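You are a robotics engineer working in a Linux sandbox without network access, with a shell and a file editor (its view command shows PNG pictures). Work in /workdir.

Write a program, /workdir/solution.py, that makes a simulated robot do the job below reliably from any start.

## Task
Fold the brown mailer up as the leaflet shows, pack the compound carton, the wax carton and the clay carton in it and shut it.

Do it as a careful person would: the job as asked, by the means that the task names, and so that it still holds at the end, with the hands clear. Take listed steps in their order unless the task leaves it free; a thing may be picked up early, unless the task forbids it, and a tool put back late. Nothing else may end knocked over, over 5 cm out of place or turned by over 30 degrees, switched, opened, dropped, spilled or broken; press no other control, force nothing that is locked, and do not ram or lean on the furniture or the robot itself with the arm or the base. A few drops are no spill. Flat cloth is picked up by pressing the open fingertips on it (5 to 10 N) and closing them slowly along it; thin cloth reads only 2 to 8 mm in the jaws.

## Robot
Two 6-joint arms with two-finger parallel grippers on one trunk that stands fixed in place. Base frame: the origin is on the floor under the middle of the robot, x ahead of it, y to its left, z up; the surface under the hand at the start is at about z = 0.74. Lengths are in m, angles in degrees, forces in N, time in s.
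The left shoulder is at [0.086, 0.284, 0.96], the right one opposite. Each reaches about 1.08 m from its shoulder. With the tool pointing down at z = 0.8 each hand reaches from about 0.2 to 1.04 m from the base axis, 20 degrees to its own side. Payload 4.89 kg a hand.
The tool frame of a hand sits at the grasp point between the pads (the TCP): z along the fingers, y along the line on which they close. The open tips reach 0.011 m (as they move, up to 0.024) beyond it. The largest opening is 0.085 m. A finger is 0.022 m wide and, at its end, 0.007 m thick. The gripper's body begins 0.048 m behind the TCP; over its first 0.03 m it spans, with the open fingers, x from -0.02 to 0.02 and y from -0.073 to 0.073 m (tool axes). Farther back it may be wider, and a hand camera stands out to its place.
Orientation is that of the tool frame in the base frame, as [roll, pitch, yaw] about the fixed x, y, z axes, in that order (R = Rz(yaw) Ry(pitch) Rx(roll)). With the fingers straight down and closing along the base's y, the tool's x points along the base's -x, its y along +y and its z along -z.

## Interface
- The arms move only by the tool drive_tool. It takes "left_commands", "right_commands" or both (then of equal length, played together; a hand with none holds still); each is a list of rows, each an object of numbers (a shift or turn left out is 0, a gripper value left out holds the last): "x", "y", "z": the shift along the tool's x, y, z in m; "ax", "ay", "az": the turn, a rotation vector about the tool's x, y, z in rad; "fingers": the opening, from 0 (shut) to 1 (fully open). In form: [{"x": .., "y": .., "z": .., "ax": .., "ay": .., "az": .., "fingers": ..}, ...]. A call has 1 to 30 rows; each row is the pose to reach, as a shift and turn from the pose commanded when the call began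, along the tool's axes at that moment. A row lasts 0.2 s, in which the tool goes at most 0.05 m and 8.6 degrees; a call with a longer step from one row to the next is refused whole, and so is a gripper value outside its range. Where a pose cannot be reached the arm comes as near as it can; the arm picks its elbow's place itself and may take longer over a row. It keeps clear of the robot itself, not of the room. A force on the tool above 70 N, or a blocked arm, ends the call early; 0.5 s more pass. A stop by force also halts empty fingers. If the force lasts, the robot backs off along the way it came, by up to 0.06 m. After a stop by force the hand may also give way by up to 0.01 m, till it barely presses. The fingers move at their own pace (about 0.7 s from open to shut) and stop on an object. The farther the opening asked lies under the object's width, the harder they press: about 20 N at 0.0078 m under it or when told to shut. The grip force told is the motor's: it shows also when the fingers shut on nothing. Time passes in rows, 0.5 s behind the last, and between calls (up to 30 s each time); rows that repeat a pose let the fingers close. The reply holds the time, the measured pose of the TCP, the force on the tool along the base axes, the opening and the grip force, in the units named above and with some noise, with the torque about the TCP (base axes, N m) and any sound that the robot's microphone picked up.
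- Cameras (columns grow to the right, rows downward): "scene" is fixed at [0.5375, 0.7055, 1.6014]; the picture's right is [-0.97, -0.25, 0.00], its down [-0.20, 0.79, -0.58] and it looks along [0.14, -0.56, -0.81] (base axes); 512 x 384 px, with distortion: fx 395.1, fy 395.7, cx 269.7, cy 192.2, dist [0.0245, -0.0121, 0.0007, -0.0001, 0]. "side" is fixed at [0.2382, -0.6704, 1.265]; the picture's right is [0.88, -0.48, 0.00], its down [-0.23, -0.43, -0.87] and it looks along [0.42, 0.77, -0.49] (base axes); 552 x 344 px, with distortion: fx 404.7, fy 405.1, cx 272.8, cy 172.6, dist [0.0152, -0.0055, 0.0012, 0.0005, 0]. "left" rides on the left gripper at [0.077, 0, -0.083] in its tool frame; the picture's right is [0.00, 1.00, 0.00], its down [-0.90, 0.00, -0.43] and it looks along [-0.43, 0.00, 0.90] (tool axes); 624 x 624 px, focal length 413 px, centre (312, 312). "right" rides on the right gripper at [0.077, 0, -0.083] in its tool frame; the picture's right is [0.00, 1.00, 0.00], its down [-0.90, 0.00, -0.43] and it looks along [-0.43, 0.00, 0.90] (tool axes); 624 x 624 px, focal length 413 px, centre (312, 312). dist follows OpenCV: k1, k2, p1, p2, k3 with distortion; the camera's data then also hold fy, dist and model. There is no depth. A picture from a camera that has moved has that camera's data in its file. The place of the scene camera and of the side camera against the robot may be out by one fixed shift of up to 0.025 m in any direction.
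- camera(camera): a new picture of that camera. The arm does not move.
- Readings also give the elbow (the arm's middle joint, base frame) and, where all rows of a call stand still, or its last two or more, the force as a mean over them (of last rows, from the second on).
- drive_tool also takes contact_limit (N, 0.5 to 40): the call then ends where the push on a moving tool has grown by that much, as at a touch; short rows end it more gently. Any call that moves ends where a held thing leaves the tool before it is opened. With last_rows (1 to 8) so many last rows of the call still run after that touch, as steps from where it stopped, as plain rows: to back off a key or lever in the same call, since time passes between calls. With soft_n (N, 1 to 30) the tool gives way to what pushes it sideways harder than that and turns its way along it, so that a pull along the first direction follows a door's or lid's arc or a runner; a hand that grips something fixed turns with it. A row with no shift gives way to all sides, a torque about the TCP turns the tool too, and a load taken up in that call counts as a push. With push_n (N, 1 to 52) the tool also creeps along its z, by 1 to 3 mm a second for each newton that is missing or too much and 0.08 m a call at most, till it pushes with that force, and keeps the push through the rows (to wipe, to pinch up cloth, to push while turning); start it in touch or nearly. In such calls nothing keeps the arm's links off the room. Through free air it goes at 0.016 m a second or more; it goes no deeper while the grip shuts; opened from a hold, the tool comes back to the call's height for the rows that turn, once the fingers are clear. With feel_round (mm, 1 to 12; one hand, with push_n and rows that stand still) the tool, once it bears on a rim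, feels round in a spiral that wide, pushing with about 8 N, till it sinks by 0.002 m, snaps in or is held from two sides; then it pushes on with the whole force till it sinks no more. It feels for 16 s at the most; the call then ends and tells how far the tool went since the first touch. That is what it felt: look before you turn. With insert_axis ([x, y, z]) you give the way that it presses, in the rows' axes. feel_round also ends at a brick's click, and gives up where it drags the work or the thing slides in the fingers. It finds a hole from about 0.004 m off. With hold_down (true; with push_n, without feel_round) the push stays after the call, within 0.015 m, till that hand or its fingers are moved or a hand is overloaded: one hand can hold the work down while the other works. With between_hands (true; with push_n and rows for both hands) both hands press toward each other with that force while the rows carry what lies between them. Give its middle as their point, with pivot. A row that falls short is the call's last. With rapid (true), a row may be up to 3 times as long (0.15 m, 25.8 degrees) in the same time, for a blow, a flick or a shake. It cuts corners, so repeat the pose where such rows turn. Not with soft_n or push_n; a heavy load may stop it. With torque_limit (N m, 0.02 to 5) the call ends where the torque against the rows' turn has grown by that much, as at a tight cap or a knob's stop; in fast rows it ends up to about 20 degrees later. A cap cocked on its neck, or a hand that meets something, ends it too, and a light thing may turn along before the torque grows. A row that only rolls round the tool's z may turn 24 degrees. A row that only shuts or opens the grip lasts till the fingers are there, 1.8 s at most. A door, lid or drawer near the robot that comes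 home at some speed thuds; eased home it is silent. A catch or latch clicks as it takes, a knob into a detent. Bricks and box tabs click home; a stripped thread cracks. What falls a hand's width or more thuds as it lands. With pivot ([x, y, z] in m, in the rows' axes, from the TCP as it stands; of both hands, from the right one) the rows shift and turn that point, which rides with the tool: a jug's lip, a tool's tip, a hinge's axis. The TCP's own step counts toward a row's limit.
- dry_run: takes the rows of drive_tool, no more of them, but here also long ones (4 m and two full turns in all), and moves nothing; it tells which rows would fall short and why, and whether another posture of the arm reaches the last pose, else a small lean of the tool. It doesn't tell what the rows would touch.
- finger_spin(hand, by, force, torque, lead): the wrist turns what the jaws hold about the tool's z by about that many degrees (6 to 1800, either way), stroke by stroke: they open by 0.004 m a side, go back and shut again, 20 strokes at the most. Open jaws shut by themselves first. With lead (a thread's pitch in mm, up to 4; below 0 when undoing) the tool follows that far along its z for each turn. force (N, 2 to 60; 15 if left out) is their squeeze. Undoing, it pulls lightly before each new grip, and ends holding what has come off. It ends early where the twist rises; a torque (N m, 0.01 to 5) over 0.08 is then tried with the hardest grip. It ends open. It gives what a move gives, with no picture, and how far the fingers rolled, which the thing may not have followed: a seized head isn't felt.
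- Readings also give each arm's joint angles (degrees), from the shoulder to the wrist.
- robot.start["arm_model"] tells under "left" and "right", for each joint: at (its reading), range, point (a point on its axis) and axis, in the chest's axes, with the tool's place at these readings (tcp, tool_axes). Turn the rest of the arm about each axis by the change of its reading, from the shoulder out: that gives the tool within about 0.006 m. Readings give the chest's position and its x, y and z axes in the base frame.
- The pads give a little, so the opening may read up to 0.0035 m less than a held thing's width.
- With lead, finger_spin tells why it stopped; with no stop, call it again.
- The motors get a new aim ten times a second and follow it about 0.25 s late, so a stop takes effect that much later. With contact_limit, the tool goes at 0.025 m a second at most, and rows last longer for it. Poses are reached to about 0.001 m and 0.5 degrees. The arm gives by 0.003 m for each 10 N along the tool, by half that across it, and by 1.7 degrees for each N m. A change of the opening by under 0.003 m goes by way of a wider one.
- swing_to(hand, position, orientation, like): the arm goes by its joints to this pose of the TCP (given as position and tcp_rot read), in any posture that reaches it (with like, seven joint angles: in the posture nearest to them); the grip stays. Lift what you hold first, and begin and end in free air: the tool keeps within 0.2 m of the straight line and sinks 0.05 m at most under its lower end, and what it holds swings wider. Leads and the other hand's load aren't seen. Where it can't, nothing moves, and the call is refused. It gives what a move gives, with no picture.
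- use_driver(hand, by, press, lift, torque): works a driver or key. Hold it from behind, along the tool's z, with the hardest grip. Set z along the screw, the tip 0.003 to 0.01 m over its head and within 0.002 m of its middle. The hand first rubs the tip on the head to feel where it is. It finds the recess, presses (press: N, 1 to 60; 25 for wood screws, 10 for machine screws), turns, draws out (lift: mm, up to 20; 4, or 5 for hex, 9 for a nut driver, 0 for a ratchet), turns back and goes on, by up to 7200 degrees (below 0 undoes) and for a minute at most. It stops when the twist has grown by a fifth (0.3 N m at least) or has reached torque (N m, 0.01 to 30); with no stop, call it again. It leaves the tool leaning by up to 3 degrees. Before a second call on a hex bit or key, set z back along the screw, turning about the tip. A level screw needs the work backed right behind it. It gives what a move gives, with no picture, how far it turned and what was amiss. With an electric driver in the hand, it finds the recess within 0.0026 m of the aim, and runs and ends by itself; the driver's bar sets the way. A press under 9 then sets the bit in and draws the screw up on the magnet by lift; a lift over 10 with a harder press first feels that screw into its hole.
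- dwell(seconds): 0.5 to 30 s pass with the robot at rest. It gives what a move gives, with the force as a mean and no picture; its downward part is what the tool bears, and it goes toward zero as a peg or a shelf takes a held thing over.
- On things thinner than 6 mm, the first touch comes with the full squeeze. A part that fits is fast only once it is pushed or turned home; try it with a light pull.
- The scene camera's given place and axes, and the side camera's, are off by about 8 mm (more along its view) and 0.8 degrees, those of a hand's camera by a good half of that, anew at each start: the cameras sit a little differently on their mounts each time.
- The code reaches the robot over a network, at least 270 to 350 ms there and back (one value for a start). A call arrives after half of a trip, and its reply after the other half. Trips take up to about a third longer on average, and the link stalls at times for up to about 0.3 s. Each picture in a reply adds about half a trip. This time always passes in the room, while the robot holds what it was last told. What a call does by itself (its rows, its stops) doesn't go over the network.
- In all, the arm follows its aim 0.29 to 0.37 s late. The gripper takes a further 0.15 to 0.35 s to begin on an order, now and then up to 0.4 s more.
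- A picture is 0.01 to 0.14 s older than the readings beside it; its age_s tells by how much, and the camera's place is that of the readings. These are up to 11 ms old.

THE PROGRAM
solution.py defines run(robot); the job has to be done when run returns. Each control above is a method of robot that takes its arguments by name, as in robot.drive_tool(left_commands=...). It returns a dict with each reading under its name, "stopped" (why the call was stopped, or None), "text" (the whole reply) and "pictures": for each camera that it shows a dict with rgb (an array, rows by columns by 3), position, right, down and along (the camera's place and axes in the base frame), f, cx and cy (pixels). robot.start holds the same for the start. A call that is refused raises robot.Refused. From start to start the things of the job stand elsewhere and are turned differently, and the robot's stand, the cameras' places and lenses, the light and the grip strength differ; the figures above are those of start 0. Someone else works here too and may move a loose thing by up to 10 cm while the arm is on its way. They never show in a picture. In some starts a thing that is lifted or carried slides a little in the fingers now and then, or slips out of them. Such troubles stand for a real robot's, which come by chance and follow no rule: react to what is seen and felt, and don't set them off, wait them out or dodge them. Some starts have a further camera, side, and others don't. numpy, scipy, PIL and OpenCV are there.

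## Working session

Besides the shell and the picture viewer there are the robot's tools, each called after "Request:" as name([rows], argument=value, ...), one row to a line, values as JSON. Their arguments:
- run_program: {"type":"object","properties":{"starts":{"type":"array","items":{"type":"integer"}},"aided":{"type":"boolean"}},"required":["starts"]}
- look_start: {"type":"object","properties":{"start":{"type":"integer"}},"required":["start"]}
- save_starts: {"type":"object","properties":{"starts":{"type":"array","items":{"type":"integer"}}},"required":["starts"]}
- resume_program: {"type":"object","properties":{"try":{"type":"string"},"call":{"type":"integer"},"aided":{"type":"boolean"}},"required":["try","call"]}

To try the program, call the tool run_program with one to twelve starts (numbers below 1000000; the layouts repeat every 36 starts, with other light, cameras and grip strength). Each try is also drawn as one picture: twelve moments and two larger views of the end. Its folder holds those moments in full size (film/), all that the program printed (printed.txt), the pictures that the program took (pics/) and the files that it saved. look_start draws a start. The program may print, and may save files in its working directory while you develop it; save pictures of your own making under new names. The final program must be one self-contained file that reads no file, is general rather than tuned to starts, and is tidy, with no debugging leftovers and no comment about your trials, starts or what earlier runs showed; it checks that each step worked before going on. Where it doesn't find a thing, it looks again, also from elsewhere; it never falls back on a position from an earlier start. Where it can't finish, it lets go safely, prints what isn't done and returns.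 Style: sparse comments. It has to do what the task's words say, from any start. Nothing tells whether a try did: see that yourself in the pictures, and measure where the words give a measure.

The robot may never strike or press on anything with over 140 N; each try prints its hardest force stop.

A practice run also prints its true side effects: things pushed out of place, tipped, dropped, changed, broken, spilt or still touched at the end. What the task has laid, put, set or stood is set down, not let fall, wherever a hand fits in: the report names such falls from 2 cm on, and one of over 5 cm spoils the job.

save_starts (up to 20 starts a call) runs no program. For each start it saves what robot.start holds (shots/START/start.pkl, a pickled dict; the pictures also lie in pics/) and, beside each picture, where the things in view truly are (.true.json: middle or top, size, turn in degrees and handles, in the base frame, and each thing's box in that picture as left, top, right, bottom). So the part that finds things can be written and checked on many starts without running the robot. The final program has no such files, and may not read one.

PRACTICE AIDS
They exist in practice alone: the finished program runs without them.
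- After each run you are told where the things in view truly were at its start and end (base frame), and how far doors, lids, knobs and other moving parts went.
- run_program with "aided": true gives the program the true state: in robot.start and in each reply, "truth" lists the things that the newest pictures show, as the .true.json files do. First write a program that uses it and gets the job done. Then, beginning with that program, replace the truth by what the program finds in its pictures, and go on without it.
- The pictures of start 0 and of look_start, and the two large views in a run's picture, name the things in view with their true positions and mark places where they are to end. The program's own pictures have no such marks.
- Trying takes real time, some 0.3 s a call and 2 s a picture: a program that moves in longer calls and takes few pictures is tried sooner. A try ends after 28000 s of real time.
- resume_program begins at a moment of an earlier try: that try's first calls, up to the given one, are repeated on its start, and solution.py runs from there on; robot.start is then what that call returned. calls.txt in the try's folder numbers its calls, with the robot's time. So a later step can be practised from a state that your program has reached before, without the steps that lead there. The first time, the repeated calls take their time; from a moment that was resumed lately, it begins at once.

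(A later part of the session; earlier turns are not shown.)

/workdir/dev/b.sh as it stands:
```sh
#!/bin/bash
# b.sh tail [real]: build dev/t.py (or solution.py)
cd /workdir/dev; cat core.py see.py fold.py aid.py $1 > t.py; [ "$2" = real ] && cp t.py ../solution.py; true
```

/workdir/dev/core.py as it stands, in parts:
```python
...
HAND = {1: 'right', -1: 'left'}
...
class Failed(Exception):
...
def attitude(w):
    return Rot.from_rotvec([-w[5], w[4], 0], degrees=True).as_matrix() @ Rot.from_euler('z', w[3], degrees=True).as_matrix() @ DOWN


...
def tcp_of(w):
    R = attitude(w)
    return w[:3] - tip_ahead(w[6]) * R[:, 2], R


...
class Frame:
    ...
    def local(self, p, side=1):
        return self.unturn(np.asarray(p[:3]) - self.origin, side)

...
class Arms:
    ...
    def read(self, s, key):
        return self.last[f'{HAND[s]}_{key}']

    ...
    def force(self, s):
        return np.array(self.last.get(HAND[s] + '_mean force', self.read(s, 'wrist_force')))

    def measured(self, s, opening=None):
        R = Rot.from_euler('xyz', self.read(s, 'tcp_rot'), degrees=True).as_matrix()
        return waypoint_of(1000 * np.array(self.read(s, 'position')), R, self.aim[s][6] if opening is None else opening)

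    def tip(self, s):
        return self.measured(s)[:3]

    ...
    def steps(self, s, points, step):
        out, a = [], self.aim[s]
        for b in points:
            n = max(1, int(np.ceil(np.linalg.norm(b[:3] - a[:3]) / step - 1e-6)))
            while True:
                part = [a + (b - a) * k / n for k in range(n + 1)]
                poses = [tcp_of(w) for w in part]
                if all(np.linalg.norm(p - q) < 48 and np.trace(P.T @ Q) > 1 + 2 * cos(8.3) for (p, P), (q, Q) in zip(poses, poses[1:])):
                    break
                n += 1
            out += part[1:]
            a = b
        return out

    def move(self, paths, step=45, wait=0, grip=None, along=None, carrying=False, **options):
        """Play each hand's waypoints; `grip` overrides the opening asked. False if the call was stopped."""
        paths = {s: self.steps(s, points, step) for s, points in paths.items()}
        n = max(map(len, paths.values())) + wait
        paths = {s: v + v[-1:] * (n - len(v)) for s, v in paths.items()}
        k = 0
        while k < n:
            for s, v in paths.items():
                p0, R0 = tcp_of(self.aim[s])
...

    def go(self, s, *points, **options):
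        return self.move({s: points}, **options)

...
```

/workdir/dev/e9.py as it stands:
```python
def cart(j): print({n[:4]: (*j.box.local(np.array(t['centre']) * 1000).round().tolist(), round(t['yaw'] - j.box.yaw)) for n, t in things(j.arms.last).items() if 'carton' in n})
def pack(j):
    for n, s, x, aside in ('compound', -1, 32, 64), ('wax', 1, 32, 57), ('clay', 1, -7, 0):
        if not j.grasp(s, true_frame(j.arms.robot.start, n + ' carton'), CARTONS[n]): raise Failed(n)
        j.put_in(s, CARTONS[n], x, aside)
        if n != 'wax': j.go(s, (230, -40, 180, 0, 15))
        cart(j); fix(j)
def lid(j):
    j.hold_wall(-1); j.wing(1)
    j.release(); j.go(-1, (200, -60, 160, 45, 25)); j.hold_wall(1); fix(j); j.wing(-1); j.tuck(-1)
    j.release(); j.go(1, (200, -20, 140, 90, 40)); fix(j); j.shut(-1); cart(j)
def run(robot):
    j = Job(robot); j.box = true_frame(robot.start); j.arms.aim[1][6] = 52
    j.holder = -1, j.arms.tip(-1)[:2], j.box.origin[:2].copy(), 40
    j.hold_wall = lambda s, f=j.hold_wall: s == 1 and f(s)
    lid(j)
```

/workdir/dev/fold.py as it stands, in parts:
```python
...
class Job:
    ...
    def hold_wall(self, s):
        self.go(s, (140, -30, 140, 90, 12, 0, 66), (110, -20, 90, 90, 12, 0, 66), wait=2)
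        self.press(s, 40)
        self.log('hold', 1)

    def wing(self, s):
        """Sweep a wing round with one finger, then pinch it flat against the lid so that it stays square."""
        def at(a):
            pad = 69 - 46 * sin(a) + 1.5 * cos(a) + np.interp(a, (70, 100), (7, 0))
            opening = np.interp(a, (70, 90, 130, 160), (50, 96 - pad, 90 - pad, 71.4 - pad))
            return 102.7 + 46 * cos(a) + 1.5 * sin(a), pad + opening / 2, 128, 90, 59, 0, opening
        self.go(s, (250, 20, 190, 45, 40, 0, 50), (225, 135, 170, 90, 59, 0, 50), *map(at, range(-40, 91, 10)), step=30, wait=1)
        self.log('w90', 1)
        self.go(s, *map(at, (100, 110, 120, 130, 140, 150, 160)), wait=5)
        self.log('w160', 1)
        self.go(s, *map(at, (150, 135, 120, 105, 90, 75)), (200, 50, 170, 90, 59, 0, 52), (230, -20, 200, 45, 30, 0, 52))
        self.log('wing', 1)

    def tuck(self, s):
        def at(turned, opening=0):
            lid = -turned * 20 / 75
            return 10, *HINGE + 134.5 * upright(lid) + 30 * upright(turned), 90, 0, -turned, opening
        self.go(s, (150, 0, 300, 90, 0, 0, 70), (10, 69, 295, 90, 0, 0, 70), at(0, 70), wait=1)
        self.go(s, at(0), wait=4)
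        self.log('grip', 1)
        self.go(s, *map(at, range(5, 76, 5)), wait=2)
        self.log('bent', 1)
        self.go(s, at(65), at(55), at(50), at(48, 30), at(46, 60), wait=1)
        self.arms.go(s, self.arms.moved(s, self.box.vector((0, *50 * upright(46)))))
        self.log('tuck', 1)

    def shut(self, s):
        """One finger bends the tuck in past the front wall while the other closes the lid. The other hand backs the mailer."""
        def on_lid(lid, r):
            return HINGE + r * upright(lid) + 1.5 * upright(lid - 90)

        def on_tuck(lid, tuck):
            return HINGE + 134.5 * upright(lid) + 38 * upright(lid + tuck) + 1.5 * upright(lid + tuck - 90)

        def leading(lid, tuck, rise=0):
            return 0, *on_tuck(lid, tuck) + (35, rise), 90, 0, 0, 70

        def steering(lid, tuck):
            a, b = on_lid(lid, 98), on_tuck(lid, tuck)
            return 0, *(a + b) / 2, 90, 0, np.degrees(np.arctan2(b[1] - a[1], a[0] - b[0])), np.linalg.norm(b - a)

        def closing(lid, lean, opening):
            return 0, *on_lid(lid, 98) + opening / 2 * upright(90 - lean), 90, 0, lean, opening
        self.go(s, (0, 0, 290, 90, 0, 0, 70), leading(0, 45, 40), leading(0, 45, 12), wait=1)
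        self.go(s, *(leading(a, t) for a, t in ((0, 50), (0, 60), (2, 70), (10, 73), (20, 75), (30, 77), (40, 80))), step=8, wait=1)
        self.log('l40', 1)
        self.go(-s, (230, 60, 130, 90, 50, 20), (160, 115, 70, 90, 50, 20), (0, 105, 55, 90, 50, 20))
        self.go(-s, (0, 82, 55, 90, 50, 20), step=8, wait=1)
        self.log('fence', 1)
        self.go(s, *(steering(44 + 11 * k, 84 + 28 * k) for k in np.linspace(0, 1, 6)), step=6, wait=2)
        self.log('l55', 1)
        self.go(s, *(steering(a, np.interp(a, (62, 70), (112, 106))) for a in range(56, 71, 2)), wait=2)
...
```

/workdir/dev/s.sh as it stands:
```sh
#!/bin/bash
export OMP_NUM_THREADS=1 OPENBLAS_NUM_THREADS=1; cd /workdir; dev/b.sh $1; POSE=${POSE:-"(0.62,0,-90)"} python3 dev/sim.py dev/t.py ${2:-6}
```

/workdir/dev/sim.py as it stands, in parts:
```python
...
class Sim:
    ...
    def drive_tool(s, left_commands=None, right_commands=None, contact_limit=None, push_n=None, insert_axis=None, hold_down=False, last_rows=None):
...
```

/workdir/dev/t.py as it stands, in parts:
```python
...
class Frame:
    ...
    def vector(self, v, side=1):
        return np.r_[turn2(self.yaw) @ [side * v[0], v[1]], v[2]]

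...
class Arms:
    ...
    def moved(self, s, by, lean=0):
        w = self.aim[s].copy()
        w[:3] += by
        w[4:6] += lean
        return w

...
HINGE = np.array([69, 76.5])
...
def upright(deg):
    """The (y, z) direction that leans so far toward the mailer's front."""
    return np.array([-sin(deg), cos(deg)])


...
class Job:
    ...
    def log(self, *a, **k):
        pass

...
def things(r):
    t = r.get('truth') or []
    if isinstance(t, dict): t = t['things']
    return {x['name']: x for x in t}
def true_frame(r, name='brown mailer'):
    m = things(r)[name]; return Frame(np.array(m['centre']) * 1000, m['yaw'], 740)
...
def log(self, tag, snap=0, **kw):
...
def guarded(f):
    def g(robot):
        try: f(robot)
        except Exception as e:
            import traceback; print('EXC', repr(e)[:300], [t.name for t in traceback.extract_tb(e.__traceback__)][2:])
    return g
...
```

Request:
resume_program(try="018_start6", call=151, aided=true)

```text
start 6: the program ran to its end; ended at 599 s after 73 calls; force stops 0; side effects: parcel back is still touched; parcel flap is still touched; picture: runs/019_start6/film.png
truly, at the start (base frame, m): brown mailer middle [0.666, 0.009, 0.741], turned -92.0 degrees; compound carton middle [0.612, 0.415, 0.749], turned 87.0 degrees; brown mailer inside top [0.67, 0.009, 0.743], turned -92.0 degrees; wax carton middle [0.636, -0.318, 0.748], turned -4.0 degrees; clay carton middle [0.819, -0.308, 0.748], turned -60.0 degrees; brown mailer left inner wall middle [0.673, 0.236, 0.741], turned to 0.0 degrees (shut 90.0, open 0.0); brown mailer left wall top middle [0.671, 0.196, 0.741], turned to 0.0 degrees (shut 90.0, open 0.0); brown mailer right inner wall middle [0.659, -0.218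, 0.741], turned to 0.0 degrees (shut 90.0, open 0.0); brown mailer left outer wall middle [0.67, 0.155, 0.741], turned to 0.0 degrees (shut 90.0, open 0.0); brown mailer right wall top middle [0.66, -0.178, 0.741], turned to 0.0 degrees (shut 90.0, open 0.0); brown mailer left back ear middle [0.775, 0.142, 0.741], turned to 0.0 degrees (shut 90.0, open 0.0); brown mailer right outer wall middle [0.662, -0.137, 0.741], turned to 0.0 degrees (shut 90.0, open 0.0); brown mailer left front ear middle [0.565, 0.148, 0.741], turned to -0.0 degrees (shut 90.0, open 0.0); brown mailer right front ear middle [0.557, -0.124, 0.741], turned to -0.0 degrees (shut 90.0, open 0.0); brown mailer left lid wing middle [0.882, 0.128, 0.741], turned to 0.0 degrees (shut 90.0, open 0.0); brown mailer right back ear middle [0.767, -0.13, 0.741], turned to 0.0 degrees (shut 90.0, open 0.0)
truly, at the end (base frame, m): brown mailer middle [0.685, -0.013, 0.741], turned -76.0 degrees; compound carton middle [0.672, 0.051, 0.752], turned 14.0 degrees; wax carton middle [0.7, -0.068, 0.751], turned 13.0 degrees; clay carton middle [0.66, -0.004, 0.751], turned 7.0 degrees; brown mailer tuck flap middle [0.607, -0.032, 0.878], turned to -46.2 degrees (shut 90.0, open 0.0); brown mailer back wall middle [0.752, 0.003, 0.779], turned to 90.7 degrees (shut 90.0, open 0.0); brown mailer lid middle [0.687, -0.013, 0.833], turned to 75.5 degrees (shut 90.0, open 0.0); brown mailer front wall middle [0.619, -0.03, 0.779], turned to 90.9 degrees (shut 90.0, open 0.0); brown mailer right back ear middle [0.746, -0.107, 0.777], turned to 89.6 degrees (shut 90.0, open 0.0); brown mailer right lid wing middle [0.703, -0.109, 0.805], turned to 89.0 degrees (shut 90.0, open 0.0); brown mailer right wall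 top middle [0.71, -0.115, 0.816], turned to 91.8 degrees (shut 90.0, open 0.0); brown mailer right inner wall middle [0.709, -0.112, 0.779], turned to 87.7 degrees (shut 90.0, open 0.0); brown mailer right outer wall middle [0.711, -0.119, 0.779], turned to 89.7 degrees (shut 90.0, open 0.0); brown mailer left lid wing middle [0.657, 0.08, 0.805], turned to 89.0 degrees (shut 90.0, open 0.0); brown mailer left wall top middle [0.66, 0.089, 0.816], turned to 92.5 degrees (shut 90.0, open 0.0); brown mailer left back ear middle [0.696, 0.098, 0.777], turned to 89.6 degrees (shut 90.0, open 0.0)
truly, parts that move: brown mailer left inner wall turns from 90 (shut) to 0 (open) degrees: 0 at the start, 0 to 137.8 on the way, 86.9 at the end; brown mailer left wall top turns from 90 (shut) to 0 (open) degrees: 0 at the start, 0 to 94 on the way, 92.5 at the end; brown mailer right inner wall turns from 90 (shut) to 0 (open) degrees: 0 at the start, 0 to 137.4 on the way, 87.7 at the end; brown mailer left outer wall turns from 90 (shut) to 0 (open) degrees: 0 at the start, 0 to 90.4 on the way, 89.7 at the end; brown mailer right wall top turns from 90 (shut) to 0 (open) degrees: 0 at the start, 0 to 94 on the way, 91.8 at the end; brown mailer left back ear turns from 90 (shut) to 0 (open) degrees: 0 at the start, 0 to 96.6 on the way, 89.6 at the end; brown mailer right outer wall turns from 90 (shut) to 0 (open) degrees: 0 at the start, 0 to 90.5 on the way, 89.7 at the end; brown mailer left front ear turns from 90 (shut) to 0 (open) degrees: -0 at the start, -0 to 101.6 on the way, 89.6 at the end
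(0.2 0.1 -0.7) g35.6 | B88 lbe90 lT93 lI86 | off [0. 0.] 0
  430 set      l(-31 4 6.9) f(0.3 0.8 1.0) g35.6 |  | off [0. 0.] 0
  439 aside    l(-33 3 9.1) f(0.1 -0.1 0.1) |  | off [0. 0.] 0
{'comp': (-64.0, 4.0, 12.0, 91), 'wax ': (319.0, 2.0, 8.0, 89), 'clay': (308.0, 183.0, 8.0, 32)}
  452 grasp    r(319 3 4.5) f(0.1 -0.3 -0.2) g49.8 |  | off [0. 0.] 0
  457 over     r(32 4 94.5) f(-0.4 0.3 -0.9) g49.8 |  | off [0. 0.] 0
  463 set      r(32 2 7.2) f(0.5 1.3 0.0) g49.8 |  | off [0. 0.] 0
  472 aside    r(19 5 7.1) f(-0.0 -0.0 0.1) |  | off [0. 0.] 0
{'comp': (-64.0, 4.0, 12.0, 91), 'wax ': (57.0, 2.0, 11.0, 89), 'clay': (308.0, 183.0, 8.0, 32)}
  483 grasp    r(307 183 6.8) f(-0.3 0.2 0.3) g44.9 |  | off [18. 33.] 16
  488 over     r(-6 4 95.0) f(-0.1 0.3 -1.2) g44.9 | B87 Lid-1 | off [18. 33.] 16
  491 set      r(-6 3 82.6) f(-1.1 1.4 1.2) g44.9 |  | off [18. 33.] 16
{'comp': (-46.0, 18.0, 12.0, 106), 'wax ': (71.0, 50.0, 11.0, 105), 'clay': (9.0, 8.0, 11.0, 99)}
      fix [17.9 32.6] 16.0
  509 hold     l(-110 -20 75.3) f(1.6 -2.4 39.6) g71.9 |  | off [0. 1.] 0 tilt1
  518 w90      r(105 60 128.7) f(1.3 0.1 -0.3) g70.8 | rW85 | off [0. 1.] 0 tilt1
  522 w160     r(61 61 128.9) f(1.5 -0.1 0.4) g19.8 | Lid-2 rW156 | off [0. 1.] 0 tilt1
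  526 wing     r(229 -20 200.3) f(-1.3 0.1 -0.5) g52.8 | B91 Lid-1 rW85 | off [-1.  1.] 0
  540 hold     r(110 -21 75.1) f(-1.8 -1.1 39.2) g71.5 |  | off [0. 3.] 0
      fix [0.3 2.6] 0.0
  547 w90      l(-105 60 129.2) f(-1.7 -0.5 -1.1) g71.2 | lI87 lW86 | off [0. 0.] 0 tilt1
  551 w160     l(-61 61 128.4) f(-2.0 -0.2 0.5) g19.4 | Lid-2 lW157 | off [0. 0.] 0 tilt1
  556 wing     l(-230 -20 199.4) f(-0.9 -0.5 -0.3) g52.0 | Lid-1 lW86 | off [0. 0.] 0
  561 grip     | Lid-2 | off [0. 0.] 0
  566 bent     l(-11 86 212.8) f(0.5 -1.4 4.6) g3.0 | B85 Lid-12 Tk92 | off [0. 1.] 0
  570 tuck     | Lid0 Tk47 | off [0. 1.] 0
  584 l40      l(-0 -15 175.5) f(-5.1 -4.7 24.3) g78.1 r(200 -21 141.7) f(0.1 -0.3 0.6) | B91 Lid22 Tk40 rI88 | off [-0. -5.] 0
  590 fence    l(1 -16 174.3) f(-3.3 -5.3 20.8) g79.2 r(1 81 54.6) f(-0.8 2.5 0.3) | Lid23 Tk37 | off [-0. -5.] 0
  594 l55      l(1 -33 135.0) f(-1.5 -9.9 16.9) g78.3 r(2 82 56.0) f(-0.1 6.9 1.9) | Lid50 Tk39 lW88 rW88 | off [ 0. -4.] 0 tilt6
  596 l70      l(1 -44 105.9) f(-1.1 -8.8 13.4) g79.7 r(2 83 55.6) f(0.1 7.0 1.8) | Lid67 Tk36 lW89 rW89 | off [ 0. -3.] 0 tilt8
EXC Refused('row 1 steps farther than a row can; nothing moved') ['lid', 'shut', 'go', 'go', 'move', 'call', '_answer']
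```

```bash
cd /workdir; head -12 runs/019_start6/printed.txt; cat runs/019_start6/calls.txt | sed -n '150,230p' | tr '\n' ';'
```

```text
  418 grasp    l(-407 -48 3.9) f(0.2 -0.3 0.4) g35.6 | F91 Tk1 lfe90 rfe90 rbe90 lO90 rO90 rT92 rI87 rW-1 | off [0. 0.] 0
  423 over     l(-34 3 93.8) f(0.2 0.1 -0.7) g35.6 | B88 lbe90 lT93 lI86 | off [0. 0.] 0
  430 set      l(-31 4 6.9) f(0.3 0.8 1.0) g35.6 |  | off [0. 0.] 0
  439 aside    l(-33 3 9.1) f(0.1 -0.1 0.1) |  | off [0. 0.] 0
{'comp': (-64.0, 4.0, 12.0, 91), 'wax ': (319.0, 2.0, 8.0, 89), 'clay': (308.0, 183.0, 8.0, 32)}
  452 grasp    r(319 3 4.5) f(0.1 -0.3 -0.2) g49.8 |  | off [0. 0.] 0
  457 over     r(32 4 94.5) f(-0.4 0.3 -0.9) g49.8 |  | off [0. 0.] 0
  463 set      r(32 2 7.2) f(0.5 1.3 0.0) g49.8 |  | off [0. 0.] 0
  472 aside    r(19 5 7.1) f(-0.0 -0.0 0.1) |  | off [0. 0.] 0
{'comp': (-64.0, 4.0, 12.0, 91), 'wax ': (57.0, 2.0, 11.0, 89), 'clay': (308.0, 183.0, 8.0, 32)}
  483 grasp    r(307 183 6.8) f(-0.3 0.2 0.3) g44.9 |  | off [18. 33.] 16
  488 over     r(-6 4 95.0) f(-0.1 0.3 -1.2) g44.9 | B87 Lid-1 | off [18. 33.] 16
150 408.8 s drive_tool;151 409.1 s camera;152 412.9 s drive_tool;153 414.1 s drive_tool;154 416.1 s drive_tool;155 418.1 s drive_tool;156 419.6 s drive_tool;157 423.4 s drive_tool;158 427.0 s drive_tool;159 430.0 s drive_tool;160 431.8 s drive_tool;161 433.4 s drive_tool;162 435.0 s drive_tool;163 438.9 s drive_tool;164 440.3 s drive_tool;165 441.7 s drive_tool;166 444.6 s drive_tool;167 446.5 s drive_tool;168 447.7 s drive_tool;169 449.6 s drive_tool;170 452.2 s drive_tool;171 453.8 s drive_tool;172 456.8 s drive_tool;173 460.3 s drive_tool;174 463.3 s drive_tool;175 464.9 s drive_tool;176 466.4 s drive_tool;177 468.0 s drive_tool;178 471.8 s drive_tool;179 473.1 s drive_tool;180 474.5 s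 drive_tool;181 477.2 s drive_tool;182 478.4 s drive_tool;183 480.3 s drive_tool;184 482.9 s drive_tool;185 484.5 s drive_tool;186 487.9 s drive_tool;187 489.7 s drive_tool;188 491.0 s drive_tool;189 492.6 s drive_tool;190 494.1 s drive_tool;191 495.4 s drive_tool;192 498.4 s drive_tool;193 503.0 s drive_tool;194 505.7 s drive_tool;195 508.6 s drive_tool;196 516.2 s drive_tool;197 518.1 s drive_tool;198 521.5 s drive_tool;199 526.0 s drive_tool;200 527.8 s drive_tool;201 529.0 s drive_tool;202 531.2 s drive_tool;203 535.0 s drive_tool;204 537.6 s drive_tool;205 540.5 s drive_tool;206 547.0 s drive_tool;207 550.6 s drive_tool;208 555.6 s drive_tool;209 559.4 s drive_tool;210 561.4 s drive_tool;211 565.9 s drive_tool;212 569.0 s drive_tool;213 570.4 s drive_tool;214 572.2 s drive_tool;215 573.4 s drive_tool;216 576.1 s drive_tool;217 579.0 s drive_tool;218 584.3 s drive_tool;219 588.1 s drive_tool;220 589.9 s drive_tool;221 593.5 s drive_tool;222 596.4 s drive_tool;223 598.5 s drive_tool;
```

View /workdir/runs/019_start6/film.png

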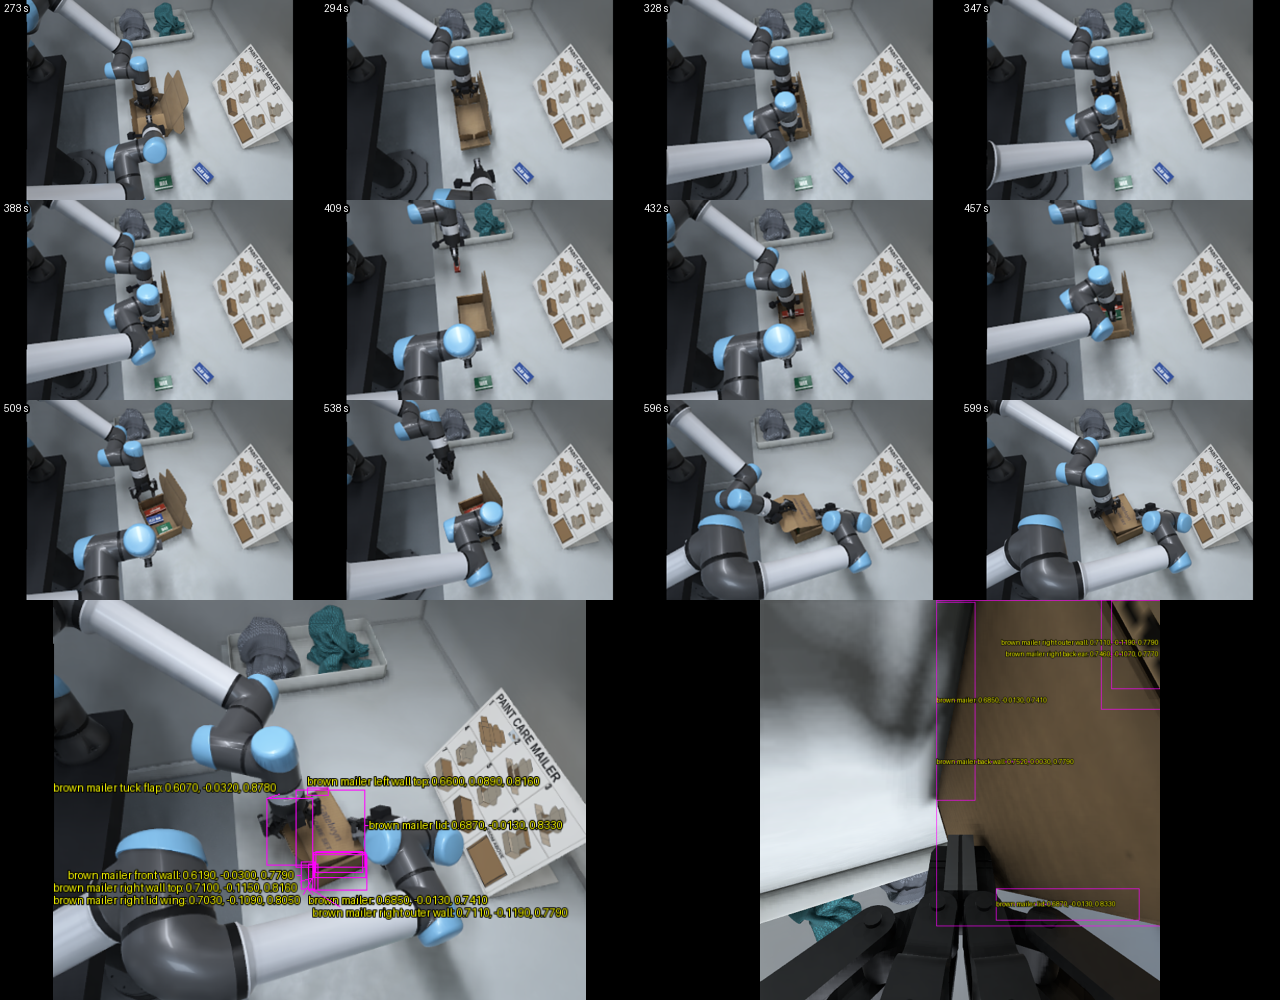

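```bash
cd /workdir/dev; python3 - <<'E'
s=open('core.py').read()
i=s.index("    def move(self"); j=s.index("    def go(self, s, *points")
s=s[:i]+'''    def rows(self, s, points, grip, final):
        p0, R0 = tcp_of(self.aim[s])
        rows = []
        for w in points:
            p, R = tcp_of(w)
            values = np.r_[R0.T @ (p - p0) / 1000, Rot.from_matrix(R0.T @ R).as_rotvec()]
            rows.append(dict(zip(('x', 'y', 'z', 'ax', 'ay', 'az'), values.round(7).tolist())))
            opening = w[6] if grip is None else grip
            change, left = abs(opening - self.asked[s]), abs(opening - final) if grip is None else 0
            if min(change, left) >= 3.2 or left < .01 and change > .7:
                self.asked[s] = opening
                rows[-1]['fingers'] = float(np.clip(opening / 85, 0, 1))
        return rows

    def move(self, paths, step=45, wait=0, grip=None, along=None, carrying=False, **options):
        """Play each hand's waypoints; `grip` overrides the opening asked. False if the call was stopped."""
        for _ in range(12):
            paths = {s: self.steps(s, points, step) for s, points in paths.items()}
            n = max(map(len, paths.values()))
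            paths = {s: v + v[-1:] * (n - len(v)) for s, v in paths.items()}
            for s, v in paths.items():
                part = (v + v[-1:] * wait)[:30]
                options[HAND[s] + '_commands'] = self.rows(s, part, grip, v[-1][6])
                if along is not None:
                    options['insert_axis'] = (attitude(self.aim[s]).T @ along).tolist()
                self.aim[s] = part[-1]
            self.last = self.robot.drive_tool(**options)
            self.clicks += str(self.last.get('heard')).count('click')
            stopped, done = self.last['stopped'], 30 if n + wait > 30 else None
            if not stopped and 'push_n' not in options and any(np.linalg.norm(self.tip(s) - self.aim[s][:3]) > 25 for s in paths):
                self.aim = {s: self.measured(s) for s in HAND}
                raise Failed('an arm fell short')
            for s in HAND if stopped else paths:
                if stopped or 'push_n' in options or wait and not done and np.linalg.norm(self.force(s)) < 1.2:
                    self.aim[s] = self.measured(s)
            if stopped:
                self.asked.update({s: -9 for s in paths if any('fingers' in row for row in options[HAND[s] + '_commands'])})
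                if carrying or 'left the tool' not in stopped:
                    return False
                row = re.search(r'row (\\d+)', stopped)
                done = max(1, int(row[1]) - 1 if row else 1)
            if not done:
                return True
            paths = {s: v[min(done, n - 1):] for s, v in paths.items()}
        return False

'''+s[j:]
s=s.replace("int(np.ceil(np.linalg.norm(b[:3] - a[:3]) / step - 1e-6))","int(np.ceil(np.linalg.norm(b[:3] - a[:3]) / step - 1e-3))")
open('core.py','w').write(s)
E
cat > e10.py <<'E'
def run(robot):
    j = Job(robot); j.box = true_frame(robot.start); s = -1; j.arms.aim[1][6] = 0
    T = things(robot.start); print({k[13:]: j.box.local(np.array(v['centre']) * 1000).round().tolist() for k, v in T.items() if 'tuck' in k or k.endswith('lid')}, j.tip(-1), j.arms.aim[-1])
    on_tuck = lambda lid, tuck: HINGE + 134.5 * upright(lid) + 38 * upright(lid + tuck) + 1.5 * upright(lid + tuck - 90)
    def leading(lid, tuck, rise=0): return 0, *on_tuck(lid, tuck) + (35, rise), 90, 0, 0, 70
    for p in (0, 0, 290, 90, 0, 0, 70), leading(0, 45, 40), leading(0, 45, 12), *(leading(a, t) for a, t in ((0, 50), (0, 60), (2, 70), (10, 73))):
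        j.go(s, p, wait=1, step=10); print(np.round(p[1:3]), j.tip(s), end=' '); j.log('p'); print(j.arms.last['text'][:100] if j.arms.last['stopped'] else '', end='')
run = guarded(run)
E
./b.sh e10.py real; POSE="(0.65,0,-90)" LOAD=packed ./s.sh e9.py | tail -4; ./b.sh e10.py real
```

```text
  403 l91      l(0 -63 82.6) f(-0.6 -0.9 7.3) g70.7 r(0 82 55.0) f(0.1 0.4 -0.0) | Lid91 Tk88 lI90 rI90 lW94 rW94 | off [0. 2.] 0  T l:lid=4 r*:backwall=1
  405 shut     r(200 110 129.8) f(0.0 0.0 -0.0) | F86 | off [0. 2.] 0  T l:lid=4
{'comp': (-65.0, 5.0, 12.0, -90), 'wax ': (59.0, 4.0, 11.0, -90), 'clay': (-7.0, 4.0, 11.0, -90)}
robot 405s, real 8s, calls 29, fmax 41
```

Request:
resume_program(try="019_start6", call=215, aided=true)

```text
start 6: the program ran to its end; ended at 588 s after 7 calls; force stops 0; side effects: parcel flap is still touched; parcel right dust is still touched; picture: runs/020_start6/film.png
truly, at the start (base frame, m): brown mailer middle [0.666, 0.009, 0.741], turned -92.0 degrees; compound carton middle [0.612, 0.415, 0.749], turned 87.0 degrees; brown mailer inside top [0.67, 0.009, 0.743], turned -92.0 degrees; wax carton middle [0.636, -0.318, 0.748], turned -4.0 degrees; clay carton middle [0.819, -0.308, 0.748], turned -60.0 degrees; brown mailer left inner wall middle [0.673, 0.236, 0.741], turned to 0.0 degrees (shut 90.0, open 0.0); brown mailer left wall top middle [0.671, 0.196, 0.741], turned to 0.0 degrees (shut 90.0, open 0.0); brown mailer right inner wall middle [0.659, -0.218, 0.741], turned to 0.0 degrees (shut 90.0, open 0.0); brown mailer left outer wall middle [0.67, 0.155, 0.741], turned to 0.0 degrees (shut 90.0, open 0.0); brown mailer right wall top middle [0.66, -0.178, 0.741], turned to 0.0 degrees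 (shut 90.0, open 0.0); brown mailer left back ear middle [0.775, 0.142, 0.741], turned to 0.0 degrees (shut 90.0, open 0.0); brown mailer right outer wall middle [0.662, -0.137, 0.741], turned to 0.0 degrees (shut 90.0, open 0.0); brown mailer left front ear middle [0.565, 0.148, 0.741], turned to -0.0 degrees (shut 90.0, open 0.0); brown mailer right front ear middle [0.557, -0.124, 0.741], turned to -0.0 degrees (shut 90.0, open 0.0); brown mailer left lid wing middle [0.882, 0.128, 0.741], turned to 0.0 degrees (shut 90.0, open 0.0); brown mailer right back ear middle [0.767, -0.13, 0.741], turned to 0.0 degrees (shut 90.0, open 0.0)
truly, at the end (base frame, m): brown mailer middle [0.68, -0.013, 0.741], turned -76.0 degrees; compound carton middle [0.667, 0.051, 0.752], turned 14.0 degrees; brown mailer inside top [0.684, -0.012, 0.743], turned -76.0 degrees; wax carton middle [0.694, -0.067, 0.751], turned 12.0 degrees; clay carton middle [0.655, -0.003, 0.751], turned 7.0 degrees; brown mailer tuck flap middle [0.738, 0.001, 0.975], turned to 47.1 degrees (shut 90.0, open 0.0); brown mailer right wall top middle [0.705, -0.115, 0.816], turned to 92.0 degrees (shut 90.0, open 0.0); brown mailer right lid wing middle [0.753, -0.097, 0.886], turned to 86.1 degrees (shut 90.0, open 0.0); brown mailer right outer wall middle [0.706, -0.118, 0.779], turned to 89.6 degrees (shut 90.0, open 0.0); brown mailer right inner wall middle [0.704, -0.111, 0.779], turned to 87.5 degrees (shut 90.0, open 0.0); brown mailer lid middle [0.757, 0.006, 0.884], turned to 1.5 degrees (shut 90.0, open 0.0); brown mailer right back ear middle [0.744, -0.105, 0.78], turned to 89.6 degrees (shut 90.0, open 0.0); brown mailer left lid wing middle [0.706, 0.095, 0.886], turned to 86.3 degrees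 (shut 90.0, open 0.0); brown mailer front wall middle [0.613, -0.029, 0.779], turned to 90.9 degrees (shut 90.0, open 0.0); brown mailer back wall middle [0.75, 0.004, 0.779], turned to 85.1 degrees (shut 90.0, open 0.0); brown mailer left wall top middle [0.655, 0.089, 0.816], turned to 92.7 degrees (shut 90.0, open 0.0)
truly, parts that move: brown mailer left inner wall turns from 90 (shut) to 0 (open) degrees: 0 at the start, 0 to 86.7 on the way, 86.7 at the end; brown mailer left wall top turns from 90 (shut) to 0 (open) degrees: 0 at the start, 0 to 93 on the way, 92.7 at the end; brown mailer right inner wall turns from 90 (shut) to 0 (open) degrees: 0 at the start, 0 to 87.5 on the way, 87.5 at the end; brown mailer left outer wall turns from 90 (shut) to 0 (open) degrees: 0 at the start, 0 to 89.9 on the way, 89.7 at the end; brown mailer right wall top turns from 90 (shut) to 0 (open) degrees: 0 at the start, 0 to 92.3 on the way, 92 at the end; brown mailer left back ear turns from 90 (shut) to 0 (open) degrees: 0 at the start, 0 to 89.6 on the way, 89.6 at the end; brown mailer right outer wall turns from 90 (shut) to 0 (open) degrees: 0 at the start, 0 to 89.7 on the way, 89.6 at the end; brown mailer left front ear turns from 90 (shut) to 0 (open) degrees: -0 at the start, -0 to -0 on the way, -0 at the end
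{'tuck flap': [-0.0, 65.0, 236.0], 'lid': [-0.0, 81.0, 143.0]} [ 10.2  39.9 263.7] [ 716.2    6.6 1003.7  -75.7  -44.7  -11.6   60.5]
[  0 290] [  0.6  -0.3 291.6]   577 p        r(107 -20 100.7) f(-1.0 -0.4 0.6) g65.6 | F91 B85 Tk47 rbe90 rO90 lT93 rT92 rI87 lW86 rW85 | off [0. 0.] 0
[ 78. 279.] [ -0.5  77.1 277.5]   579 p        l(1 77 277.5) f(-0.9 -0.3 -0.6) g70.5 r(107 -20 100.8) f(0.3 0.8 -0.4) g65.6 |  | off [0. 0.] 0
[ 78. 251.] [  0.1  78.3 251.4]   581 p        l(-0 78 251.4) f(-0.0 -0.6 2.4) g71.1 r(107 -20 100.9) f(-0.7 0.2 0.3) g65.6 | Lid-4 Tk61 | off [0. 0.] 0
[ 76. 237.] [ -0.   76.3 237.2]   583 p        r(107 -20 100.8) f(0.5 0.1 -0.1) g65.6 | Lid-1 Tk47 | off [0. 0.] 0
[ 72. 231.] [ -0.2  72.  231.3]   584 p        r(107 -20 100.8) f(-0.3 -0.2 1.0) g65.6 |  | off [0. 0.] 0
[ 64. 224.] [ -0.3  63.2 224.1]   586 p        r(107 -20 100.8) f(-1.8 0.3 -0.6) g65.6 |  | off [0. 0.] 0
[ 43. 215.] [  0.4  43.9 216.1]   588 p        l(-0 44 216.1) f(-0.5 -0.1 2.5) g70.9 r(107 -20 100.7) f(-0.2 -0.3 0.1) g65.6 | Lid1 rI88 rW86 | off [0. 0.] 0
```

```bash
cd /workdir/dev; python3 - <<'E'
s=open('fold.py').read()
i=s.index("    def tuck(self, s):"); j=s.index("    def shut(")
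s=s[:i]+'''    def tuck(self, s):
        """Bend the tuck forward in the jaws, no farther than needed: its spring is what keeps the lid shut."""
        def at(lid, bend, opening=0):
            return 10, *HINGE + 134.5 * upright(lid) + 30 * upright(lid + bend), 90, 0, -lid - bend, opening
        self.go(s, (150, 0, 300, 90, 0, 0, 70), (10, 72, 295, 90, 0, 0, 70), at(-1, 1, 70), wait=1)
        self.go(s, at(0, 0), wait=4)
        self.log('grip', 1)
        self.go(s, *(at(-18 * k, 95 * k) for k in np.linspace(0, 1, 15)), wait=2)
        self.log('bent', 1)
        self.go(s, at(-10, 75), at(0, 58), at(7, 48), at(8, 48), at(4, 48, 30), at(1, 48, 60), wait=1)
        self.arms.go(s, self.arms.moved(s, self.box.vector((0, *50 * upright(48)))))
        self.log('tuck', 1)

'''+s[j:]
s=s.replace("opening = np.interp(a, (70, 90, 130, 160), (50, 96 - pad, 90 - pad, 71.4 - pad))","opening = np.interp(a, (70, 90, 130, 160), (50, 96 - pad, 90 - pad, 71.4 - pad))")
s=s.replace("(100, 110, 120, 130, 140, 150, 160)), wait=5)","(100, 110, 120, 130, 140, 150, 164)), wait=5)")
s=s.replace('''        def on_tuck(lid, tuck):
            return HINGE + 134.5 * upright(lid) + 38 * upright(lid + tuck) + 1.5 * upright(lid + tuck - 90)
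''','''        def on_tuck(lid, tuck):
            return HINGE + 134.5 * upright(lid) + np.interp(tuck, (50, 75), (24, 38)) * upright(lid + tuck) + 1.5 * upright(lid + tuck - 90)
''')
s=s.replace("leading(0, 45, 40), leading(0, 45, 12), wait=1)","leading(0, 45, 50), leading(0, 45, 20), wait=1)")
open('fold.py','w').write(s)
t=open('e9.py').read()
t=t.replace("j.arms.aim[1][6] = 52","j.arms.aim[-1][6] = 66")
open('e9.py','w').write(t)
E
POSE="(0.65,0,-90)" LOAD=packed ./s.sh e9.py | cut -c1-170 | tail -13; ./b.sh e9.py real
```

```text
  378 bent     l(-10 81 212.3) f(-1.5 -1.7 3.3) g2.4 | B85 Lid-11 Tk93 rbe91 | off [-6. -1.] 0  T l:tuckflap=13 r:rightwalltop=10
      !! 378.6 right hand body geom 5 touches right lid wing 7.1N
  380 tuck     | B88 Lid0 Tk49 rbe90 | off [-7. -1.] 0  T l:tuckflap=16 r:rightwalltop=16 r*:rightlidwing=10
      fix [-8.1 -0.4] 0.0
  390 l40      l(0 -16 162.8) f(-0.0 -1.5 2.9) g71.0 r(208 -20 139.9) f(0.0 0.0 0.0) | B91 Lid44 Tk66 rO89 rW91 | off [0. 0.] 0  T r:rightwalltop=9 l:tuckflap=2
  393 fence    l(0 -16 162.7) f(0.0 -1.0 2.5) g70.8 r(-0 82 55.1) f(0.0 0.0 0.0) | Tk67 lW92 | off [0. 0.] 0  T l:tuckflap=2
  396 l55      l(0 -33 126.5) f(0.0 -5.6 3.1) g45.7 r(-0 83 55.1) f(0.0 4.2 0.0) | B90 Lid61 Tk104 | off [0. 3.] 0  T l:tuckflap=4 r*:backwall=4
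  398 l70      l(0 -43 98.5) f(0.1 -3.4 1.1) g48.2 r(-0 83 55.1) f(0.0 3.8 0.0) | Lid75 Tk98 lW93 rW93 | off [0. 3.] 0  T l:tuckflap=3 r*:backwall=4
  400 l73      l(-0 -59 113.9) f(0.0 0.0 0.0) g70.3 r(-0 82 55.2) f(0.0 1.0 0.1) | F85 | off [0. 2.] 0  T l:tuckflap=1 r*:backwall=3
  402 l91      l(0 -63 82.6) f(-0.7 -1.5 7.4) g70.6 r(0 82 55.1) f(0.1 0.8 -0.0) | Lid92 Tk87 lI90 lW94 rW95 | off [0. 2.] 0  T r*:backwall=1 l:lid=4
  405 shut     r(200 110 129.9) f(0.0 0.0 -0.0) | F86 | off [0. 2.] 0  T l:lid=4
{'comp': (-65.0, 4.0, 12.0, -90), 'wax ': (59.0, 4.0, 11.0, -90), 'clay': (-7.0, 4.0, 11.0, -90)}
robot 405s, real 9s, calls 29, fmax 41
```

```bash
cd /workdir/dev; python3 - <<'E'
s=open('fold.py').read()
s=s.replace("np.interp(tuck, (50, 75), (24, 38))","np.interp(tuck, (50, 65), (30, 40))")
s=s.replace("at(7, 48), at(8, 48), at(4, 48, 30)","at(5, 49), at(6, 48), at(3, 48, 30)")
s=s.replace("(140, -30, 140, 90, 12, 0, 66), (110, -20, 90, 90, 12, 0, 66)","(140, -35, 140, 90, 12, 0, 58), (110, -28, 90, 90, 12, 0, 58)")
open('fold.py','w').write(s)
E
POSE="(0.65,0,-90)" LOAD=packed ./s.sh e9.py | cut -c1-170 | tail -13; ./b.sh e9.py real
```

```text
  374 grip     | Lid3 Tk-1 lW93 | off [-4. -1.] 0  T r:rightwalltop=10 l:tuckflap=7
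  378 bent     l(-10 81 212.8) f(-0.4 -2.5 -0.5) g2.2 | B85 Lid-8 Tk90 rW92 | off [-5.  0.] 0  T l:tuckflap=17 r:rightwalltop=12
  380 tuck     | B91 Lid0 Tk47 | off [-7. -1.] 0  T l:tuckflap=16 r:rightwalltop=12
      fix [-7.7 -0.5] 0.0
  390 l40      l(0 -18 161.8) f(0.1 -1.5 2.9) g71.0 r(208 -20 140.0) f(0.0 0.0 0.0) | Lid46 Tk63 rO89 | off [0. 0.] 0  T r:rightwalltop=9 l:tuckflap=2
  393 fence    l(0 -18 161.6) f(0.0 -1.0 2.4) g70.8 r(0 82 55.2) f(0.0 0.0 0.0) | lW92 | off [0. 0.] 0  T l:tuckflap=2
  396 l55      l(0 -33 125.4) f(0.0 -6.2 3.2) g47.0 r(0 84 55.2) f(0.0 5.1 -0.0) | B90 Lid63 Tk103 | off [0. 3.] 0  T l:tuckflap=6 r*:backwall=5
  398 l70      l(-0 -43 97.3) f(0.2 -3.5 1.1) g49.5 r(0 83 55.2) f(0.0 4.2 0.0) | Lid77 Tk97 lW93 rW93 | off [0. 3.] 0  T l:tuckflap=5 r*:backwall=5
  400 l73      l(-0 -59 113.8) f(0.0 0.0 -0.0) g70.3 r(0 82 55.2) f(0.0 1.0 0.0) | F85 Lid76 | off [0. 2.] 0  T l:tuckflap=1 r*:backwall=4
  403 l91      l(0 -63 82.6) f(-0.7 -1.4 7.3) g70.6 r(0 82 55.2) f(0.1 0.8 -0.0) | Lid92 Tk87 lI90 lW94 rW95 | off [0. 2.] 0  T r*:backwall=1 l:lid=4
  406 shut     r(200 110 129.9) f(0.0 0.0 -0.0) | F86 | off [0. 2.] 0  T l:lid=4
{'comp': (-66.0, 3.0, 12.0, -90), 'wax ': (58.0, 4.0, 11.0, -90), 'clay': (-7.0, 3.0, 11.0, -90)}
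robot 406s, real 8s, calls 29, fmax 42
```

Request:
resume_program(try="019_start6", call=195, aided=true)

```text
start 6: the program ran to its end; ended at 608 s after 32 calls; force stops 0; side effects: none; picture: runs/021_start6/film.png
truly, at the start (base frame, m): brown mailer middle [0.666, 0.009, 0.741], turned -92.0 degrees; compound carton middle [0.612, 0.415, 0.749], turned 87.0 degrees; brown mailer inside top [0.67, 0.009, 0.743], turned -92.0 degrees; wax carton middle [0.636, -0.318, 0.748], turned -4.0 degrees; clay carton middle [0.819, -0.308, 0.748], turned -60.0 degrees; brown mailer left inner wall middle [0.673, 0.236, 0.741], turned to 0.0 degrees (shut 90.0, open 0.0); brown mailer left wall top middle [0.671, 0.196, 0.741], turned to 0.0 degrees (shut 90.0, open 0.0); brown mailer right inner wall middle [0.659, -0.218, 0.741], turned to 0.0 degrees (shut 90.0, open 0.0); brown mailer left outer wall middle [0.67, 0.155, 0.741], turned to 0.0 degrees (shut 90.0, open 0.0); brown mailer right wall top middle [0.66, -0.178, 0.741], turned to 0.0 degrees (shut 90.0, open 0.0); brown mailer left back ear middle [0.775, 0.142, 0.741], turned to 0.0 degrees (shut 90.0, open 0.0); brown mailer right outer wall middle [0.662, -0.137, 0.741], turned to 0.0 degrees (shut 90.0, open 0.0); brown mailer left front ear middle [0.565, 0.148, 0.741], turned to -0.0 degrees (shut 90.0, open 0.0); brown mailer right front ear middle [0.557, -0.124, 0.741], turned to -0.0 degrees (shut 90.0, open 0.0); brown mailer left lid wing middle [0.882, 0.128, 0.741], turned to 0.0 degrees (shut 90.0, open 0.0); brown mailer right back ear middle [0.767, -0.13, 0.741], turned to 0.0 degrees (shut 90.0, open 0.0)
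truly, at the end (base frame, m): brown mailer middle [0.677, -0.014, 0.741], turned -77.0 degrees; compound carton middle [0.665, 0.053, 0.752], turned 13.0 degrees; brown mailer inside top [0.681, -0.013, 0.743], turned -77.0 degrees; wax carton middle [0.691, -0.069, 0.751], turned 12.0 degrees; clay carton middle [0.652, -0.004, 0.751], turned 6.0 degrees; brown mailer tuck flap middle [0.602, -0.032, 0.888], turned to 42.5 degrees (shut 90.0, open 0.0); brown mailer lid middle [0.689, -0.011, 0.855], turned to 54.3 degrees (shut 90.0, open 0.0); brown mailer front wall middle [0.61, -0.03, 0.779], turned to 91.0 degrees (shut 90.0, open 0.0); brown mailer right lid wing middle [0.694, -0.11, 0.832], turned to 88.6 degrees (shut 90.0, open 0.0); brown mailer left lid wing middle [0.65, 0.079, 0.832], turned to 90.1 degrees (shut 90.0, open 0.0); brown mailer right wall top middle [0.701, -0.117, 0.816], turned to 91.8 degrees (shut 90.0, open 0.0); brown mailer left wall top middle [0.653, 0.088, 0.816], turned to 92.4 degrees (shut 90.0, open 0.0); brown mailer right back ear middle [0.737, -0.108, 0.777], turned to 89.6 degrees (shut 90.0, open 0.0); brown mailer right inner wall middle [0.7, -0.113, 0.779], turned to 87.7 degrees (shut 90.0, open 0.0); brown mailer left inner wall middle [0.654, 0.085, 0.779], turned to 87.0 degrees (shut 90.0, open 0.0); brown mailer right outer wall middle [0.701, -0.12, 0.779], turned to 89.7 degrees (shut 90.0, open 0.0)
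truly, parts that move: brown mailer left inner wall turns from 90 (shut) to 0 (open) degrees: 0 at the start, 0 to 87 on the way, 87 at the end; brown mailer left wall top turns from 90 (shut) to 0 (open) degrees: 0 at the start, 0 to 93 on the way, 92.4 at the end; brown mailer right inner wall turns from 90 (shut) to 0 (open) degrees: 0 at the start, 0 to 87.7 on the way, 87.7 at the end; brown mailer left outer wall turns from 90 (shut) to 0 (open) degrees: 0 at the start, 0 to 90.1 on the way, 89.7 at the end; brown mailer right wall top turns from 90 (shut) to 0 (open) degrees: 0 at the start, 0 to 92.3 on the way, 91.8 at the end; brown mailer left back ear turns from 90 (shut) to 0 (open) degrees: 0 at the start, 0 to 89.7 on the way, 89.6 at the end; brown mailer right outer wall turns from 90 (shut) to 0 (open) degrees: 0 at the start, 0 to 89.8 on the way, 89.7 at the end; brown mailer left front ear turns from 90 (shut) to 0 (open) degrees: -0 at the start, -0 to -0 on the way, -0 at the end
  518 w90      r(105 61 128.9) f(0.8 0.5 0.2) g71.2 | Lid3 lbe90 rbe90 lO90 rO90 lT93 rT92 lI86 rI87 rW84 | off [0. 0.] 0 tilt2
  522 w160     r(59 63 127.7) f(1.4 -1.4 -0.2) g16.6 | Lid-3 rW161 | off [0. 0.] 0 tilt1
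  526 wing     | F91 B91 Lid-1 Tk1 rW88 | off [-1.  0.] 0
  540 hold     r(111 -29 75.3) f(-1.8 -2.7 39.5) g62.6 |  | off [0. 0.] 0
  547 w90      l(-105 59 129.5) f(-1.9 0.2 0.4) g71.1 | Lid3 lI87 lW87 | off [0. 0.] 0 tilt1
  551 w160     l(-59 63 128.6) f(-1.4 -1.0 0.1) g16.8 | Lid-2 lW162 | off [0. 0.] 0
  555 wing     l(-230 -20 200.0) f(-0.1 -0.7 -0.7) g51.7 | Lid-1 lW90 | off [0. 0.] 0
  561 grip     | Tk0 | off [0. 1.] 0
  566 bent     l(-10 80 213.6) f(-0.6 -1.7 4.2) g2.9 | B85 Lid-9 Tk91 | off [0. 1.] 0
  570 tuck     l(-11 7 266.2) f(-0.1 0.2 -1.3) g60.6 | B88 Lid1 Tk47 | off [0. 1.] 0
  585 l40      l(1 -19 162.5) f(-0.5 -0.6 2.3) g70.6 r(199 -20 138.7) f(-0.1 -0.2 0.4) | B91 Lid44 Tk67 lT92 rI88 | off [0. 0.] 0
  590 fence    l(1 -19 162.5) f(-0.2 -0.9 2.2) g70.6 r(-0 82 55.3) f(-0.0 0.4 0.7) | Tk65 | off [0. 1.] 0
  594 l55      l(0 -33 126.8) f(0.5 -4.5 3.2) g46.4 r(-0 83 55.5) f(0.0 3.8 0.6) | Lid59 Tk101 rW89 | off [-0.  4.] 0
  597 l70      l(-0 -45 98.0) f(-0.7 -4.9 1.8) g50.1 r(0 84 55.7) f(0.6 5.2 0.5) | Lid74 Tk92 | off [-1.  5.] -1
  600 l73      l(1 -59 114.8) f(0.1 -0.1 1.3) g70.1 r(-0 82 54.5) f(0.6 0.0 -0.1) | Lid72 Tk54 | off [0. 1.] -1
  603 l91      l(0 -61 83.7) f(-0.8 3.4 7.9) g72.1 r(-0 82 54.6) f(0.1 0.1 0.2) | Lid87 Tk43 | off [ 0. -2.] -1
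  607 shut     r(200 111 129.2) f(-0.1 -0.2 0.3) | Lid54 Tk42 | off [ 0. -3.] -1
{'comp': (-68.0, 1.0, 12.0, 89), 'wax ': (57.0, -3.0, 11.0, 88), 'clay': (-16.0, -25.0, 11.0, 82)}
```

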